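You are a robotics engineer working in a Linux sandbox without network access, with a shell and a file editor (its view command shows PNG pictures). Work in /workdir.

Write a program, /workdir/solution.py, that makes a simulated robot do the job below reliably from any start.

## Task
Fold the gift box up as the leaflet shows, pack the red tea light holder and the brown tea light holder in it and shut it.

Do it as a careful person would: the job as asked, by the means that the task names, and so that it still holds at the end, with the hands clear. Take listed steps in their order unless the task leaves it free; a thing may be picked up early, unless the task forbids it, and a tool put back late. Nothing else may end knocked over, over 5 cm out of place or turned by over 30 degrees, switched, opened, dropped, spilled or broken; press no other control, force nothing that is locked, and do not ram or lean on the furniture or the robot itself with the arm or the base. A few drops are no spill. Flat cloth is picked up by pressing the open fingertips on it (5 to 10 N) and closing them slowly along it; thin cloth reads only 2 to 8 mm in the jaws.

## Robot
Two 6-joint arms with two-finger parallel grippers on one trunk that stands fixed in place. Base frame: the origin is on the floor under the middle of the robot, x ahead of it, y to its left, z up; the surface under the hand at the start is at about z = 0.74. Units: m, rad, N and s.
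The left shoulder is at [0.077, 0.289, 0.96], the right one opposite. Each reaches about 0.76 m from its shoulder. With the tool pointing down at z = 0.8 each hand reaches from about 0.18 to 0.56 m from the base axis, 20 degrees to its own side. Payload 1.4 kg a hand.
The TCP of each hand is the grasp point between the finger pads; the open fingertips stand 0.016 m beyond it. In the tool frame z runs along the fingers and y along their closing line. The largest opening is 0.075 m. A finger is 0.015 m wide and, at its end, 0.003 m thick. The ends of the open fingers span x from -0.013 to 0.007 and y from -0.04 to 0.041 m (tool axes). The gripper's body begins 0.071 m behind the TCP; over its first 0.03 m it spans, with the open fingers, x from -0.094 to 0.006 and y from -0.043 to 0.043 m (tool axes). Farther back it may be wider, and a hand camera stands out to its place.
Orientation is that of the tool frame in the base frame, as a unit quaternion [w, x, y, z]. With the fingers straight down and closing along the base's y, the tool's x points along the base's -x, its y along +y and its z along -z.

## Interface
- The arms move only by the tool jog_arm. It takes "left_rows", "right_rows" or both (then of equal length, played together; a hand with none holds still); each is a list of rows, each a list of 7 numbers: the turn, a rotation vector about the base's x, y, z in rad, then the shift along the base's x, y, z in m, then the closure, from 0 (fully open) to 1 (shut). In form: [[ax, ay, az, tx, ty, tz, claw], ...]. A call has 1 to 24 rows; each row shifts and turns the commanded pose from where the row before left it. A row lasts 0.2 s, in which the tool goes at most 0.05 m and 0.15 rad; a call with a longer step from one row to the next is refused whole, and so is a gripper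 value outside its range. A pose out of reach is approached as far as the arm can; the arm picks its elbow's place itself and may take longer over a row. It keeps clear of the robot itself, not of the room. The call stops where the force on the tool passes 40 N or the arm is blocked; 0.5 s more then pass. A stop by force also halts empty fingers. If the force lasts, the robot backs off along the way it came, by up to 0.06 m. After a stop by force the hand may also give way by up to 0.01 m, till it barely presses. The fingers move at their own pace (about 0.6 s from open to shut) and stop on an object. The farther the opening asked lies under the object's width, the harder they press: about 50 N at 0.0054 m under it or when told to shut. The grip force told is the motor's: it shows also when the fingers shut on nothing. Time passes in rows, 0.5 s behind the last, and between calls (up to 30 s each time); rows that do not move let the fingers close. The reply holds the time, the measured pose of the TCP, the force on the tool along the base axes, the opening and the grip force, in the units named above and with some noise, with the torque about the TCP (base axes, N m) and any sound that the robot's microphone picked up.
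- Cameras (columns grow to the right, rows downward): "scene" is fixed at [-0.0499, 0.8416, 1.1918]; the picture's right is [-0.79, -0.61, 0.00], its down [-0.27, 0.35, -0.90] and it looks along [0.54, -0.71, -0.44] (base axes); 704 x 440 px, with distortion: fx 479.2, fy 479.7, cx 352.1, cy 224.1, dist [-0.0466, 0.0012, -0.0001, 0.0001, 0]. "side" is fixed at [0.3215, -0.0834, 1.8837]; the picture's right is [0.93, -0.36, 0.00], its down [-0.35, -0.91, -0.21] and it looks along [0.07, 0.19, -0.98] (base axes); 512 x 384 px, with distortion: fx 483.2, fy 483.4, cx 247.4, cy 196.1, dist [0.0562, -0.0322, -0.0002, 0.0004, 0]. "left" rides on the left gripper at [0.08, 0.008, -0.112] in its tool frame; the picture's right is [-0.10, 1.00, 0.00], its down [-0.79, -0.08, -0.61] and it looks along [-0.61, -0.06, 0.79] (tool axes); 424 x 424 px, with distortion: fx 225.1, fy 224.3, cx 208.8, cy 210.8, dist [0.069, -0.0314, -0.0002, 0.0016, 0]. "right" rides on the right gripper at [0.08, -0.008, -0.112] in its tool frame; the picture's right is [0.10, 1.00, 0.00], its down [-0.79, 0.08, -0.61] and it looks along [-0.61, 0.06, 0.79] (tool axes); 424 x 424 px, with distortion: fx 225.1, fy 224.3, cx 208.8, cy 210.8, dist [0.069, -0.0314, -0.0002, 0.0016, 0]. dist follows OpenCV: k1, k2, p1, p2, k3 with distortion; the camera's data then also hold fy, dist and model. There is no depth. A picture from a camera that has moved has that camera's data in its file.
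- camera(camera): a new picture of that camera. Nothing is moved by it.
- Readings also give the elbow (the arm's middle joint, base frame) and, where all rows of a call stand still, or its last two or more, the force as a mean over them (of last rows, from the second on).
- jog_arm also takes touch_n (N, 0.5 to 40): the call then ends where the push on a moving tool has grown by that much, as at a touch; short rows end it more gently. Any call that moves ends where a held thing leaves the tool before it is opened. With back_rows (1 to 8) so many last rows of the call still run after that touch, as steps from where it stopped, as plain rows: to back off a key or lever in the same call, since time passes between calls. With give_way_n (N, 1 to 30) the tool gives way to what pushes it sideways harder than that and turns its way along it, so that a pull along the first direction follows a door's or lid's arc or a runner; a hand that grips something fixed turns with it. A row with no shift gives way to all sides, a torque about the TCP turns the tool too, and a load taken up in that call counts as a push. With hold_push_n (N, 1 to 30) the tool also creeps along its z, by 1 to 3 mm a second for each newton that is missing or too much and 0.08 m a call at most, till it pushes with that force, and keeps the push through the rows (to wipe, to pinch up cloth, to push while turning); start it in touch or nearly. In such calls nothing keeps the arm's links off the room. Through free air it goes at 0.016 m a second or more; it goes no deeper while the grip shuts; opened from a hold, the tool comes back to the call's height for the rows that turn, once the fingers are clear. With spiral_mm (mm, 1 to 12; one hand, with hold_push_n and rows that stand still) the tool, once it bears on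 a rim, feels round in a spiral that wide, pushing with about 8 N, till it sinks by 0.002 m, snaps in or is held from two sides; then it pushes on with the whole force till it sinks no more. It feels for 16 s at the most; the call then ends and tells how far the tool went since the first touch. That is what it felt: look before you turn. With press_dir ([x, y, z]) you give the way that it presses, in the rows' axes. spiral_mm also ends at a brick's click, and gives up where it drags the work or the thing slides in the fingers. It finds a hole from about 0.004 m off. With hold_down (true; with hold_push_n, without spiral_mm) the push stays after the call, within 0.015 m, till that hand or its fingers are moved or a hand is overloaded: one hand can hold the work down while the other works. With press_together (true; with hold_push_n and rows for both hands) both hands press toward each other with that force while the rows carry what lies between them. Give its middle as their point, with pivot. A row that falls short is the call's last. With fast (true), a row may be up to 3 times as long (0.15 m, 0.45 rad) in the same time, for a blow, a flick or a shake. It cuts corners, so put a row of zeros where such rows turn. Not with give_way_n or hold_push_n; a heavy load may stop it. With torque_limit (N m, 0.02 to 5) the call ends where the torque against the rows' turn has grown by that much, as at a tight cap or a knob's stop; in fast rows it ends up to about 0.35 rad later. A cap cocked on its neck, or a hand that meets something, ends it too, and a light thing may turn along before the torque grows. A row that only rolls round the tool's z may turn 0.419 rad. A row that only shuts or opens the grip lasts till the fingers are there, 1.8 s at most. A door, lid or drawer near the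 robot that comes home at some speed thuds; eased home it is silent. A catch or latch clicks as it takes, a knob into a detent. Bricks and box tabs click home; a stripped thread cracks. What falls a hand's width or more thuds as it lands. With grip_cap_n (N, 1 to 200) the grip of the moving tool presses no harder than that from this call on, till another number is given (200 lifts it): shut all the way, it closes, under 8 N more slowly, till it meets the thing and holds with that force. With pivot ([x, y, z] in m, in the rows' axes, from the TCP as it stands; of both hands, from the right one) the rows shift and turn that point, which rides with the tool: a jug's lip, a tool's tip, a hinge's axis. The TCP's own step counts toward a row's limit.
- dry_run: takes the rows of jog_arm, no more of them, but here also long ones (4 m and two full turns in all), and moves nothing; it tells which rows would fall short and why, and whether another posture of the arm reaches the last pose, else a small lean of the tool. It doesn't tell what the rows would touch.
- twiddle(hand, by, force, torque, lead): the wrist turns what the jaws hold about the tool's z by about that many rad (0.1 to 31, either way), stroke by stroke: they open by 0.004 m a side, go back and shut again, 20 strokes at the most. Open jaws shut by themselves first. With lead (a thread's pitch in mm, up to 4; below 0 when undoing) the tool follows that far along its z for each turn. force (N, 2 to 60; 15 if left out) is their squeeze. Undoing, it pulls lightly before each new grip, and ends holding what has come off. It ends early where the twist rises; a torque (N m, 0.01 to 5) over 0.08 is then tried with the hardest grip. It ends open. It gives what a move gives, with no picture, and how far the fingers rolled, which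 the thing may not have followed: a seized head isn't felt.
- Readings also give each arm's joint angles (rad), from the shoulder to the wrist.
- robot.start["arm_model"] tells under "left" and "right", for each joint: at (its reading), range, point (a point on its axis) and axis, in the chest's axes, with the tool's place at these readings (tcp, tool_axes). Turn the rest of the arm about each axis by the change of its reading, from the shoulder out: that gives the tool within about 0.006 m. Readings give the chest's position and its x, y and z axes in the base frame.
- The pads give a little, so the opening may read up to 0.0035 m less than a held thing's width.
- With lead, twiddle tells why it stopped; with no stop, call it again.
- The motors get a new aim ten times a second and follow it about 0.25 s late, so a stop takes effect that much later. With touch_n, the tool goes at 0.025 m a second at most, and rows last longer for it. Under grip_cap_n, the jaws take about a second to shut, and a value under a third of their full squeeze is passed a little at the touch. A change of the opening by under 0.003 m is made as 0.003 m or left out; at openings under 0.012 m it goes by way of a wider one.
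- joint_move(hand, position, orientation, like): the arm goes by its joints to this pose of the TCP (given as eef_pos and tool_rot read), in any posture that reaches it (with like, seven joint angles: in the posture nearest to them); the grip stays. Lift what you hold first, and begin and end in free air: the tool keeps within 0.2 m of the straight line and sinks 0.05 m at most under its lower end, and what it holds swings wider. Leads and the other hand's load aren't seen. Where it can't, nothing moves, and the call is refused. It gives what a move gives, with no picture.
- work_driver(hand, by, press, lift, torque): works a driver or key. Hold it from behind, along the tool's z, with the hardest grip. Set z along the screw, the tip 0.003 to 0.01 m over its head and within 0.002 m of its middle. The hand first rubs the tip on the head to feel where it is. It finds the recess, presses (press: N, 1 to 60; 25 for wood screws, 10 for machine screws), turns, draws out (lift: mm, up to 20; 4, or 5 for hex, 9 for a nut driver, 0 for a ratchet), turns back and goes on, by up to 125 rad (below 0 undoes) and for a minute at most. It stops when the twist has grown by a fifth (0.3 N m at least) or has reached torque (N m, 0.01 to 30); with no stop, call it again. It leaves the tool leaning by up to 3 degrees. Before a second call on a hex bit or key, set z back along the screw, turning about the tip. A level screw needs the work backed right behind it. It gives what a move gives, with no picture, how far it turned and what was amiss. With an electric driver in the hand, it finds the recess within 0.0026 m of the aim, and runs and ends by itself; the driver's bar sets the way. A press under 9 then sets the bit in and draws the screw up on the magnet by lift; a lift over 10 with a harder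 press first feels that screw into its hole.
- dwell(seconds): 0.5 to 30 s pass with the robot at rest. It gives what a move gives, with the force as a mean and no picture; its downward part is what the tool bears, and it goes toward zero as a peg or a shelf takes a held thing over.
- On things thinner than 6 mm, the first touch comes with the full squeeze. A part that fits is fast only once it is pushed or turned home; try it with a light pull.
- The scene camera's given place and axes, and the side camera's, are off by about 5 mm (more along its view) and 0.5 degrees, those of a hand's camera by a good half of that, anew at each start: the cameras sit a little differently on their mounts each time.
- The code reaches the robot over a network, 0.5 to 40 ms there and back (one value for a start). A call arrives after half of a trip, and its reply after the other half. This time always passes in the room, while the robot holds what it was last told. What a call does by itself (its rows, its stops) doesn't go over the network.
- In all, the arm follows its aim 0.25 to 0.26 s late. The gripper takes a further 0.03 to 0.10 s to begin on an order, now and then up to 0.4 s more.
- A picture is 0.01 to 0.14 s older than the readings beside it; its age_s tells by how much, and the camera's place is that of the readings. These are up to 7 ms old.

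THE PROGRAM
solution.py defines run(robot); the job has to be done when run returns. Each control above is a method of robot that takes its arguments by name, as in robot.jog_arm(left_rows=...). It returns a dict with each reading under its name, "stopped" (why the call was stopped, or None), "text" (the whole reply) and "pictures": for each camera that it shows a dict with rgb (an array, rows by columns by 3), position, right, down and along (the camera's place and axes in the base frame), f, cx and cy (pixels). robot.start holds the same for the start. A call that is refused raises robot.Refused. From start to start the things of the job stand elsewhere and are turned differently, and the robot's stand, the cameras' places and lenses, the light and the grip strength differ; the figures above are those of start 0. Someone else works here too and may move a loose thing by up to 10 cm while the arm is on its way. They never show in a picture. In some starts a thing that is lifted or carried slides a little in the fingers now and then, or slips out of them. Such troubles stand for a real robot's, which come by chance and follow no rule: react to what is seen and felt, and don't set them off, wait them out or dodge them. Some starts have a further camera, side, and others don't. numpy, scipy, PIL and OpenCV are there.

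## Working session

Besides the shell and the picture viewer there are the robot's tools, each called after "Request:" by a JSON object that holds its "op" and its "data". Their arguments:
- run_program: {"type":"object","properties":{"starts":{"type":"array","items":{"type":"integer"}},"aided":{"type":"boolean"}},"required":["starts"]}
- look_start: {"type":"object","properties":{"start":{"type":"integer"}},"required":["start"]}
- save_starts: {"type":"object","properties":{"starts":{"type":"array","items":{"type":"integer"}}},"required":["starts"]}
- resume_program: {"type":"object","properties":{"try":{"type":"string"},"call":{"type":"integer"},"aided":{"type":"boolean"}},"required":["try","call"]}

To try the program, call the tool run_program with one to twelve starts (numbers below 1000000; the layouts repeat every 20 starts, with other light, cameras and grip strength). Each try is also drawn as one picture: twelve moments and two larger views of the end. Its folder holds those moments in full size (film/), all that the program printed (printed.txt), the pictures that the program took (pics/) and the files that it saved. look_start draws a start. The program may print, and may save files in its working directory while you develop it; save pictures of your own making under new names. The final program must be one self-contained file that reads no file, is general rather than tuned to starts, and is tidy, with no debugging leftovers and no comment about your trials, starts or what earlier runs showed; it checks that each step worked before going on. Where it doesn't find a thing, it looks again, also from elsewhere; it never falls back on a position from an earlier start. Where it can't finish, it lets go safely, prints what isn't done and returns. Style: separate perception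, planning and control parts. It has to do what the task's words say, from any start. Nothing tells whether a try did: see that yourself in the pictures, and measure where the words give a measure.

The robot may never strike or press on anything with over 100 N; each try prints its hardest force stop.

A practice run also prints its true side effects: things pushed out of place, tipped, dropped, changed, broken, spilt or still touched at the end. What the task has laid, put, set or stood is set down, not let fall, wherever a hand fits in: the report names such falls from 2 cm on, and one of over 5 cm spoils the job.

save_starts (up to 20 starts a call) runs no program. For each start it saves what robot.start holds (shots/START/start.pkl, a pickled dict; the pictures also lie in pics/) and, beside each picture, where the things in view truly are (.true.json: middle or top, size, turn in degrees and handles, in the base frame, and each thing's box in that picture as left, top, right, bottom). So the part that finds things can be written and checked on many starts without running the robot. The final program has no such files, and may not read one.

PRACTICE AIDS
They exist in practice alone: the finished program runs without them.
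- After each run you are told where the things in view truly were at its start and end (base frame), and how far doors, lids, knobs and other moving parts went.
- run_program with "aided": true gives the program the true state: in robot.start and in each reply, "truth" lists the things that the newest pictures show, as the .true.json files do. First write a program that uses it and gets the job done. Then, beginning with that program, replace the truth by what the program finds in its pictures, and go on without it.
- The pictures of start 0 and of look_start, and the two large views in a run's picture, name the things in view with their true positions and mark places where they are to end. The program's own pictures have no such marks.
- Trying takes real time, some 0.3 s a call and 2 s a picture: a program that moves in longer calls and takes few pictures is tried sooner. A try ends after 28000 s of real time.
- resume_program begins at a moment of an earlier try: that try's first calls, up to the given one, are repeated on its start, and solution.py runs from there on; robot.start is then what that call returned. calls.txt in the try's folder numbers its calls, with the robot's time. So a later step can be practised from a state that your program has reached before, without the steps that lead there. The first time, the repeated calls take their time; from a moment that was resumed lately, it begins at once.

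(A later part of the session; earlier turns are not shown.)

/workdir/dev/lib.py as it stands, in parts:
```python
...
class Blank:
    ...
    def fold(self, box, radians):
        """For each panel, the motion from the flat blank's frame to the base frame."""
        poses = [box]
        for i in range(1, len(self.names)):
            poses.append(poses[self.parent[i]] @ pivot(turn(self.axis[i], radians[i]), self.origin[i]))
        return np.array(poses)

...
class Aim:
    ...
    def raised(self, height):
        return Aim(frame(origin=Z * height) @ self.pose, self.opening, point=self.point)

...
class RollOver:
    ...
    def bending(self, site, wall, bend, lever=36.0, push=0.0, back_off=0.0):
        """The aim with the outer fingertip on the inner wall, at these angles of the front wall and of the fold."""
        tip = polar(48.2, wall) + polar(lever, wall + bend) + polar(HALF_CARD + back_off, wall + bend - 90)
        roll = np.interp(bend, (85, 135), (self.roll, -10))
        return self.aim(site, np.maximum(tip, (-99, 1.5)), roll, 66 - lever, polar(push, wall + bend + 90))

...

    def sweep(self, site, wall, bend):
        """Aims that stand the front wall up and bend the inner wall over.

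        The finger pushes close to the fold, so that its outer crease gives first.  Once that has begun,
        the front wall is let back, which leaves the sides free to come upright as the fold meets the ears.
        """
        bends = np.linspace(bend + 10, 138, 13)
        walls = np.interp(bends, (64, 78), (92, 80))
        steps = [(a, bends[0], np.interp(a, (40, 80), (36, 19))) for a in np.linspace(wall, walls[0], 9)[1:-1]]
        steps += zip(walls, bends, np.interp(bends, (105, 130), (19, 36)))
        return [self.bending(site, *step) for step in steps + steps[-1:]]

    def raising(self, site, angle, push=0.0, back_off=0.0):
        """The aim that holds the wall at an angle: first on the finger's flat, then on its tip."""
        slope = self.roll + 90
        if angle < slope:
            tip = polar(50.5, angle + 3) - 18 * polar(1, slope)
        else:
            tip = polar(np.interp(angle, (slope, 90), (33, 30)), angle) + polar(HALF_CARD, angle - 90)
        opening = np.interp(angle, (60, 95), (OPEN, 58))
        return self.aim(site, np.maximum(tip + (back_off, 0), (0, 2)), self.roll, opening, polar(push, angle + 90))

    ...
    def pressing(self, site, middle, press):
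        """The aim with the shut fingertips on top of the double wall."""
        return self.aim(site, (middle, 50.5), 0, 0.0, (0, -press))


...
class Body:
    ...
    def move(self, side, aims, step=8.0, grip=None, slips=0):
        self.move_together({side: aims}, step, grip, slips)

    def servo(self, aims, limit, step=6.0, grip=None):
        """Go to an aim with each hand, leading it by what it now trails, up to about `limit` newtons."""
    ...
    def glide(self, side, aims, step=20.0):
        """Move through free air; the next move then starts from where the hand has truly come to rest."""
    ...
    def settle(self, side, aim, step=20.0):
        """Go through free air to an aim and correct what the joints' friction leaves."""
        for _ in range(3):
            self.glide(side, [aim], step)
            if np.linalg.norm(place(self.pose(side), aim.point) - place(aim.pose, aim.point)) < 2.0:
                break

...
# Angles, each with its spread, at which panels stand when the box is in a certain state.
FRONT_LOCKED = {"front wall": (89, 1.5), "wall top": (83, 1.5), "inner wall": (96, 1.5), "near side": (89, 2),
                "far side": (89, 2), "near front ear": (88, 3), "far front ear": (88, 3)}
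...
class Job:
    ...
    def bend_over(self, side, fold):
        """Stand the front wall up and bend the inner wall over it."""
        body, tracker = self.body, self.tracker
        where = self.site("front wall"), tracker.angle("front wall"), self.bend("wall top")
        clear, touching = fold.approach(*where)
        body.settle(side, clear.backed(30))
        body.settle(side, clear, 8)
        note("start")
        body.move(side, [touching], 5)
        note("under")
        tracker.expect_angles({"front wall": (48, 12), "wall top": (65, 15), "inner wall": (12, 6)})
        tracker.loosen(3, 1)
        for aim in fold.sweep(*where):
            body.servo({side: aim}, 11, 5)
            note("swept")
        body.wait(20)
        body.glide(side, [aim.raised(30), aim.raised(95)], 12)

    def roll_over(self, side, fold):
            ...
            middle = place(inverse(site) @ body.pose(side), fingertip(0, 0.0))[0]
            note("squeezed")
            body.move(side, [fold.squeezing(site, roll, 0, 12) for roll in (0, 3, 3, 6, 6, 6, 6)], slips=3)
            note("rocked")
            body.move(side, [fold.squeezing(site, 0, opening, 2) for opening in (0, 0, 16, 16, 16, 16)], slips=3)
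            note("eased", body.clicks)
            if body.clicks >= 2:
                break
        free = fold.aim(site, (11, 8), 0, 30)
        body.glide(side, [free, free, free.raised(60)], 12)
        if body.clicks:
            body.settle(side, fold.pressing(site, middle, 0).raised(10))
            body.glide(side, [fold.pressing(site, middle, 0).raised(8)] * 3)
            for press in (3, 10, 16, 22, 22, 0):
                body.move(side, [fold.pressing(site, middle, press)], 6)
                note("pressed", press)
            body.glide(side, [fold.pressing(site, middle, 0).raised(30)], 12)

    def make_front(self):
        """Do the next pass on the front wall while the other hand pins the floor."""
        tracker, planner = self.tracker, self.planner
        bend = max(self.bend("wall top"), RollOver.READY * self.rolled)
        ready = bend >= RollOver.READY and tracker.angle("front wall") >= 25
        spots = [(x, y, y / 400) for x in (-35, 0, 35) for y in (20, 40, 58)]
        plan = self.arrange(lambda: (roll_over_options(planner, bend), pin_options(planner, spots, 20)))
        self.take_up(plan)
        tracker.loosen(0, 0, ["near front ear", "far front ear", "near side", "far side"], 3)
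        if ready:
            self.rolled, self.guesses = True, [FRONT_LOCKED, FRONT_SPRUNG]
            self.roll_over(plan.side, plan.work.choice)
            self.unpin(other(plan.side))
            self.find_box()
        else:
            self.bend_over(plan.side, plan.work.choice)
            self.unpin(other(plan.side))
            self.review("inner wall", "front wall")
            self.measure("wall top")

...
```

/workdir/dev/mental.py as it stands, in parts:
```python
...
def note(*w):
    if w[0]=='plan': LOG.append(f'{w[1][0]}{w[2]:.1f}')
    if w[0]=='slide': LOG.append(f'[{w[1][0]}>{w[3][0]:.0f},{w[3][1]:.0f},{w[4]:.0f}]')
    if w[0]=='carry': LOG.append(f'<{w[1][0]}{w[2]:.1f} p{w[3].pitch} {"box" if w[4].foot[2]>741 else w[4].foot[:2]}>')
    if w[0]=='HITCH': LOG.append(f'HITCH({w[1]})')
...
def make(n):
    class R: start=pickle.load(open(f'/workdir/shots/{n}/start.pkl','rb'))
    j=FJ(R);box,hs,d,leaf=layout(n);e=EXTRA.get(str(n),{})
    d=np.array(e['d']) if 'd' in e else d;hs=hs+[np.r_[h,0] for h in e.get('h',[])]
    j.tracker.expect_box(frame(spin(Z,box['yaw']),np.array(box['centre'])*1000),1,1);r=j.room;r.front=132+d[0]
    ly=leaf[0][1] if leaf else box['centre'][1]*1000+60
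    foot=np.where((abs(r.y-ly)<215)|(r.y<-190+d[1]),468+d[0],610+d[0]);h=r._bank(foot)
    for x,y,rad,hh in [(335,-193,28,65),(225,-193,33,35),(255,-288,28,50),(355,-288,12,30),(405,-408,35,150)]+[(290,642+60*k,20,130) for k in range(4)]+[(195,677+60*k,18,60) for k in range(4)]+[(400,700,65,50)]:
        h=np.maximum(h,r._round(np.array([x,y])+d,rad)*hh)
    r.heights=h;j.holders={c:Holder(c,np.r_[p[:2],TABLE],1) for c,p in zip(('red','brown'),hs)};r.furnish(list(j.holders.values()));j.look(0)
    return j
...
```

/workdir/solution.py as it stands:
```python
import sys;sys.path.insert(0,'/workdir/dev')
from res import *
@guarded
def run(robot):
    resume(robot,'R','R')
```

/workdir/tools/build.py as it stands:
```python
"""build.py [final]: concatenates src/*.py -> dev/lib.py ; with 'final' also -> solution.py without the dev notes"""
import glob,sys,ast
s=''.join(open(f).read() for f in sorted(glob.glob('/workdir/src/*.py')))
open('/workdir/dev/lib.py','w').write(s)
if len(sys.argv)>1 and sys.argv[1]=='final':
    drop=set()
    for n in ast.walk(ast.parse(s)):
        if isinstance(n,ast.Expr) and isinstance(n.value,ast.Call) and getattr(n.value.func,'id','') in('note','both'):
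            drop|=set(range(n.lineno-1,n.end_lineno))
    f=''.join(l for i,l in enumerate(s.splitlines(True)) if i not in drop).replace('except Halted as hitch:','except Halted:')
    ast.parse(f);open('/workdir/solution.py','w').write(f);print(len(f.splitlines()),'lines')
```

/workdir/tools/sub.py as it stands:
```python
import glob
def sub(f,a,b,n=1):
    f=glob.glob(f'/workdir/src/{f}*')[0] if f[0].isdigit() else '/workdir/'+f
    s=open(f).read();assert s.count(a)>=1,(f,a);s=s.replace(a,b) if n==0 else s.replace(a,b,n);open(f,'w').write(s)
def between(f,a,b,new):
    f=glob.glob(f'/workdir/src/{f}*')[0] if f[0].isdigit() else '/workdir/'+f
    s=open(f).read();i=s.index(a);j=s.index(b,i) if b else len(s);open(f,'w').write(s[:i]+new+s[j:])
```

```bash
cd /workdir; cat > /tmp/e.py <<'E'
from sub import *
between('50','    def sweep(self, site, wall, bend):','    def raising(self, site, angle','''    def sweeps(self, site, wall, bend):
        """Runs of aims that bend the inner wall over, pushing close to the fold so that its outer crease gives first.

        The fold is begun with the front wall backed by the sides.  It is finished with that wall let back,
        which leaves the sides free to come upright as the fold meets the ears.
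        """
        backed = bend < 50
        rise = [(a, bend + 10, np.interp(a, (40, 80), (36, 19))) for a in np.linspace(wall, 92 if backed else 64, 9)[1:]]
        begin = [(92, b, 19) for b in np.linspace(bend + 10, 68, 6)[1:]] * backed
        bends = np.linspace(max(bend + 10, 58), 138, 11)
        finish = [*zip(np.interp(bends, (58, 85), (64, 80)), bends, np.interp(bends, (105, 130), (19, 36)))]
        return [[self.bending(site, *step) for step in run] for run in (rise + begin, finish + finish[-1:])]

''')
sub('70','''        for aim in fold.sweep(*where):
            body.servo({side: aim}, 11, 5)
            note("swept")
''','''        for aims in fold.sweeps(*where):
            body.move(side, aims[:1] * 2, 6)
            note("swept")
            for aim in aims[1:]:
                body.servo({side: aim}, 11, 5)
                note("swept")
''')
between('70','        free = fold.aim(site, (11, 8), 0, 30)','    def make_front','''        free = fold.aim(site, (11, 8), 0, 30)
        body.glide(side, [free, free, free.raised(60)], 12)
        if body.clicks:
            top = fold.pressing(site, middle, 0)
            body.settle(side, top.raised(10))
            body.move(side, [fold.pressing(site, middle, press) for press in (3, 10, 16, 22, 22, 22, 22, 0)], 6)
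            note("pressed")
            body.glide(side, [top.raised(30)], 12)

''')
sub('70','''"wall top": (83, 1.5), "inner wall": (96, 1.5)''','''"wall top": (88, 1.5), "inner wall": (91, 1.5)''')
E
PYTHONPATH=tools python3 /tmp/e.py; python3 tools/build.py; sed -i 's/h=r._bank(foot)/h=r._bank(foot,580+d[0])/' dev/mental.py
```

```text
(no output)
```

Request:
{"op": "resume_program", "data": {"try": "069_start33", "call": 478, "aided": true}}

```text
start 33: the program ran to its end; ended at 1258 s after 35 calls; force stops 1, the hardest at 40 N; side effects: gift is still touched; picture: runs/082_start33/film.png
truly, at the start (base frame, m): gift box middle [0.236, 0.131, 0.741], turned 2.0 degrees; tea light holder middle [0.283, -0.149, 0.749], turned -130.0 degrees; gift box inside top [0.236, 0.132, 0.743], turned 2.0 degrees; tea light holder middle [0.451, -0.105, 0.749], turned -72.0 degrees; gift box right side middle [0.346, 0.135, 0.741], turned to 0.0 degrees (shut 90.0, open 0.0); mill foot middle [0.405, -0.458, 0.827], turned -90.0 degrees; gift box right front ear middle [0.35, 0.027, 0.741], turned to -0.0 degrees (shut 90.0, open 0.0); pepper mill leaflet middle [0.533, -0.458, 0.887], turned -90.0 degrees; mill barrel middle [0.39, -0.663, 0.775], turned -90.0 degrees; gift box front wall middle [0.24, 0.025, 0.741], turned to -0.0 degrees (shut 90.0, open 0.0); gift box leaflet middle [0.532, 0.202, 0.887], turned -90.0 degrees; gift box right back ear middle [0.342, 0.24, 0.741], turned to 0.0 degrees (shut 90.0, open 0.0); gift box wall top middle [0.241, -0.002, 0.741], turned to -0.0 degrees (shut 90.0, open 0.0); gift box back wall middle [0.232, 0.236, 0.741], turned to -0.0 degrees (shut 90.0, open 0.0); gift box inner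 wall middle [0.242, -0.029, 0.741], turned to 0.0 degrees (shut 90.0, open 0.0); mill knob middle [0.355, -0.338, 0.75], turned -90.0 degrees
truly, at the end (base frame, m): gift box middle [0.306, 0.159, 0.741], turned -1.0 degrees; tea light holder middle [0.227, -0.174, 0.749], turned -132.0 degrees; gift box inside top [0.306, 0.161, 0.743], turned -1.0 degrees; tea light holder middle [0.283, -0.426, 0.749], turned -87.0 degrees; gift box inner wall middle [0.303, 0.0, 0.749], turned to 11.1 degrees (shut 90.0, open 0.0); gift box back wall middle [0.308, 0.265, 0.741], turned to 0.1 degrees (shut 90.0, open 0.0); gift box wall top middle [0.303, 0.026, 0.742], turned to 5.1 degrees (shut 90.0, open 0.0); gift box left back ear middle [0.246, 0.242, 0.767], turned to 83.1 degrees (shut 90.0, open 0.0); gift box right back ear middle [0.368, 0.239, 0.767], turned to 83.5 degrees (shut 90.0, open 0.0); gift box front wall middle [0.304, 0.053, 0.742], turned to 0.0 degrees (shut 90.0, open 0.0); gift box right front ear middle [0.363, 0.076, 0.767], turned to 83.0 degrees (shut 90.0, open 0.0); gift box left side middle [0.218, 0.161, 0.766], turned to 86.2 degrees (shut 90.0, open 0.0); gift box right side middle [0.393, 0.158, 0.766], turned to 87.2 degrees (shut 90.0, open 0.0); gift box left front ear middle [0.245, 0.079, 0.767], turned to 83.1 degrees (shut 90.0, open 0.0); gift box lid middle [0.309, 0.365, 0.742], turned to -0.1 degrees (shut 90.0, open 0.0); gift box left lid wing middle [0.209, 0.37, 0.742], turned to 0.1 degrees (shut 90.0, open 0.0)
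truly, parts that move: gift box right side turns from 90 (shut) to 0 (open) degrees: 0 at the start, 0 to 87.3 on the way, 87.2 at the end; gift box right front ear turns from 90 (shut) to 0 (open) degrees: -0 at the start, -0 to 83 on the way, 83 at the end; gift box front wall turns from 90 (shut) to 0 (open) degrees: -0 at the start, -0 to -0 on the way, 0 at the end; gift box right back ear turns from 90 (shut) to 0 (open) degrees: 0 at the start, 0 to 83.5 on the way, 83.5 at the end; gift box wall top turns from 90 (shut) to 0 (open) degrees: -0 at the start, -0 to 5.1 on the way, 5.1 at the end; gift box back wall turns from 90 (shut) to 0 (open) degrees: -0 at the start, -0 to 0.2 on the way, 0.1 at the end; gift box inner wall turns from 90 (shut) to 0 (open) degrees: 0 at the start, 0 to 11.1 on the way, 11.1 at the end; gift box left back ear turns from 90 (shut) to 0 (open) degrees: 83.2 at the start, 83.1 to 83.2 on the way, 83.1 at the end
```

```bash
cd /workdir; grep -E "swept|pressed|eased|MARK|HALT|plan" runs/$(ls runs | tail -1)/out.txt | sed -E 's/ [LR]B8[0-9]\??//g' | cut -c1-110 | tail -n +8
```

```text
(no output)
```

```bash
cd /workdir; ls runs | tail -5; tail -40 runs/082_start33/out.txt | cut -c1-220; ls runs/082_start33
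```

```text
078_start30
079_start32
080_start33
081_start32
082_start33
478 plan right 0.5 RollOver(flip=-1, pitch=12, along=0, roll=-42) [-0.  54.8  4. ] | l [ 54.8 118.6 134.9] F[0 0 0] f2 w75 g0 | R87 RF83 RB84 T5? I11? L86 LF83? LB83
480   look l q0.84/0.97 j[-1  3  1] T=14(5) err [-11   3   1]
486   look r q0.83/0.97 j[2 1 0] T=14(5) I=0(11) err [-14   2   1]
490 start | r [  -0.2 -195.1    1.4] F[0 0 0] f3 w31 g0 | R87 RF83 RB84 T5 I11 L86 LF83 LB83
491 HALT stopped in row 5 (right hand): the force on the tool passed its limit at 40 N (the readings are from after the stop); the commanded pose is now the measured one | r [   0.2 -182.9    2.2] F[0 0 0] f1 w31 g0 | R8
491 HITCH stopped in row 5 (right hand): the force on the tool passed its limit at 40 N (the readings are from after the stop); the commanded pose is now the measured one | r [   0.2 -182.9    2.2] F[0 0 0] f1 w31 g0 | R
499   look l q0.96/0.99 j[-3 -3 -1] T=13(5) I=0(11) err [-12   5   1]
499 plan right 0.5 RollOver(flip=-1, pitch=12, along=0, roll=-42) [-0.  54.8  4. ] | l [-17.9  48.7 234. ] F[0 0 0] f8 w75 g0 | R87 RF83 RB84 T5 I11 L86 LF83 LB83
501   look l q0.92/0.97 j[0 2 2] T=13(5) I=0(11) err [-12   4   1]
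509   look r q0.89/0.97 j[-1  2  0] T=13(5) I=0(11) err [-12   3   1]
512 start | r [   0.1 -195.3    1.7] F[0 0 0] f2 w30 g0 | R87 RF83 RB84 T5 I11 L86 LF83 LB83
513 under | r [   2.8 -172.     1.9] F[-1  1 -1] f3 w30 g0 | R87 RF83 RB84 T5 I11 L86 LF83 LB83
Traceback (most recent call last):
  File "/workdir/dev/harness.py", line 67, in run
    try: f(robot)
         ~^^^^^^^
  File "solution.py", line 5, in run
    resume(robot,'R','R')
    ~~~~~~^^^^^^^^^^^^^^^
  File "/workdir/dev/res.py", line 12, in resume
    if np.allclose(j.body.reply['left_eef_pos'],robot.start['left_eef_pos'],atol=.003): return drive(robot,ck,first,last) if first else begin(robot,ck)
                                                                                               ~~~~~^^^^^^^^^^^^^^^^^^^^^
  File "/workdir/dev/harness.py", line 87, in drive
    step();mark(tag)
    ~~~~^^
  File "/workdir/dev/lib.py", line 2073, in persist
    attempt()
    ~~~~~~~^^
  File "/workdir/dev/lib.py", line 2340, in make_front
    self.bend_over(plan.side, plan.work.choice)
    ~~~~~~~~~~~~~~^^^^^^^^^^^^^^^^^^^^^^^^^^^^^
  File "/workdir/dev/lib.py", line 2281, in bend_over
    for aims in fold.sweeps(*where):
                ~~~~~~~~~~~^^^^^^^^
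  File "/workdir/dev/lib.py", line 1397, in sweeps
    begin = [(92, b, 19) for b in np.linspace(bend + 10, 68, 6)[1:]] * backed
            ~~~~~~~~~~~~~~~~~~~~~~~~~~~~~~~~~~~~~~~~~~~~~~~~~~~~~~~~~^~~~~~~~
TypeError: can't multiply sequence by non-int of type 'numpy.bool'

wall 25 clock 1258.3 n 513
calls.txt
film
film.png
look480.jpg
look486.jpg
look499.jpg
look501.jpg
look509.jpg
looks.pkl
out.txt
pics
printed.txt
solution.py
```

```bash
cd /workdir; wc -l src/*
```

```text
   225 src/10_geometry.py
   124 src/20_box.py
   548 src/30_tracker.py
   111 src/40_scene.py
   732 src/50_planning.py
   221 src/60_control.py
   647 src/70_job.py
  2608 total
```

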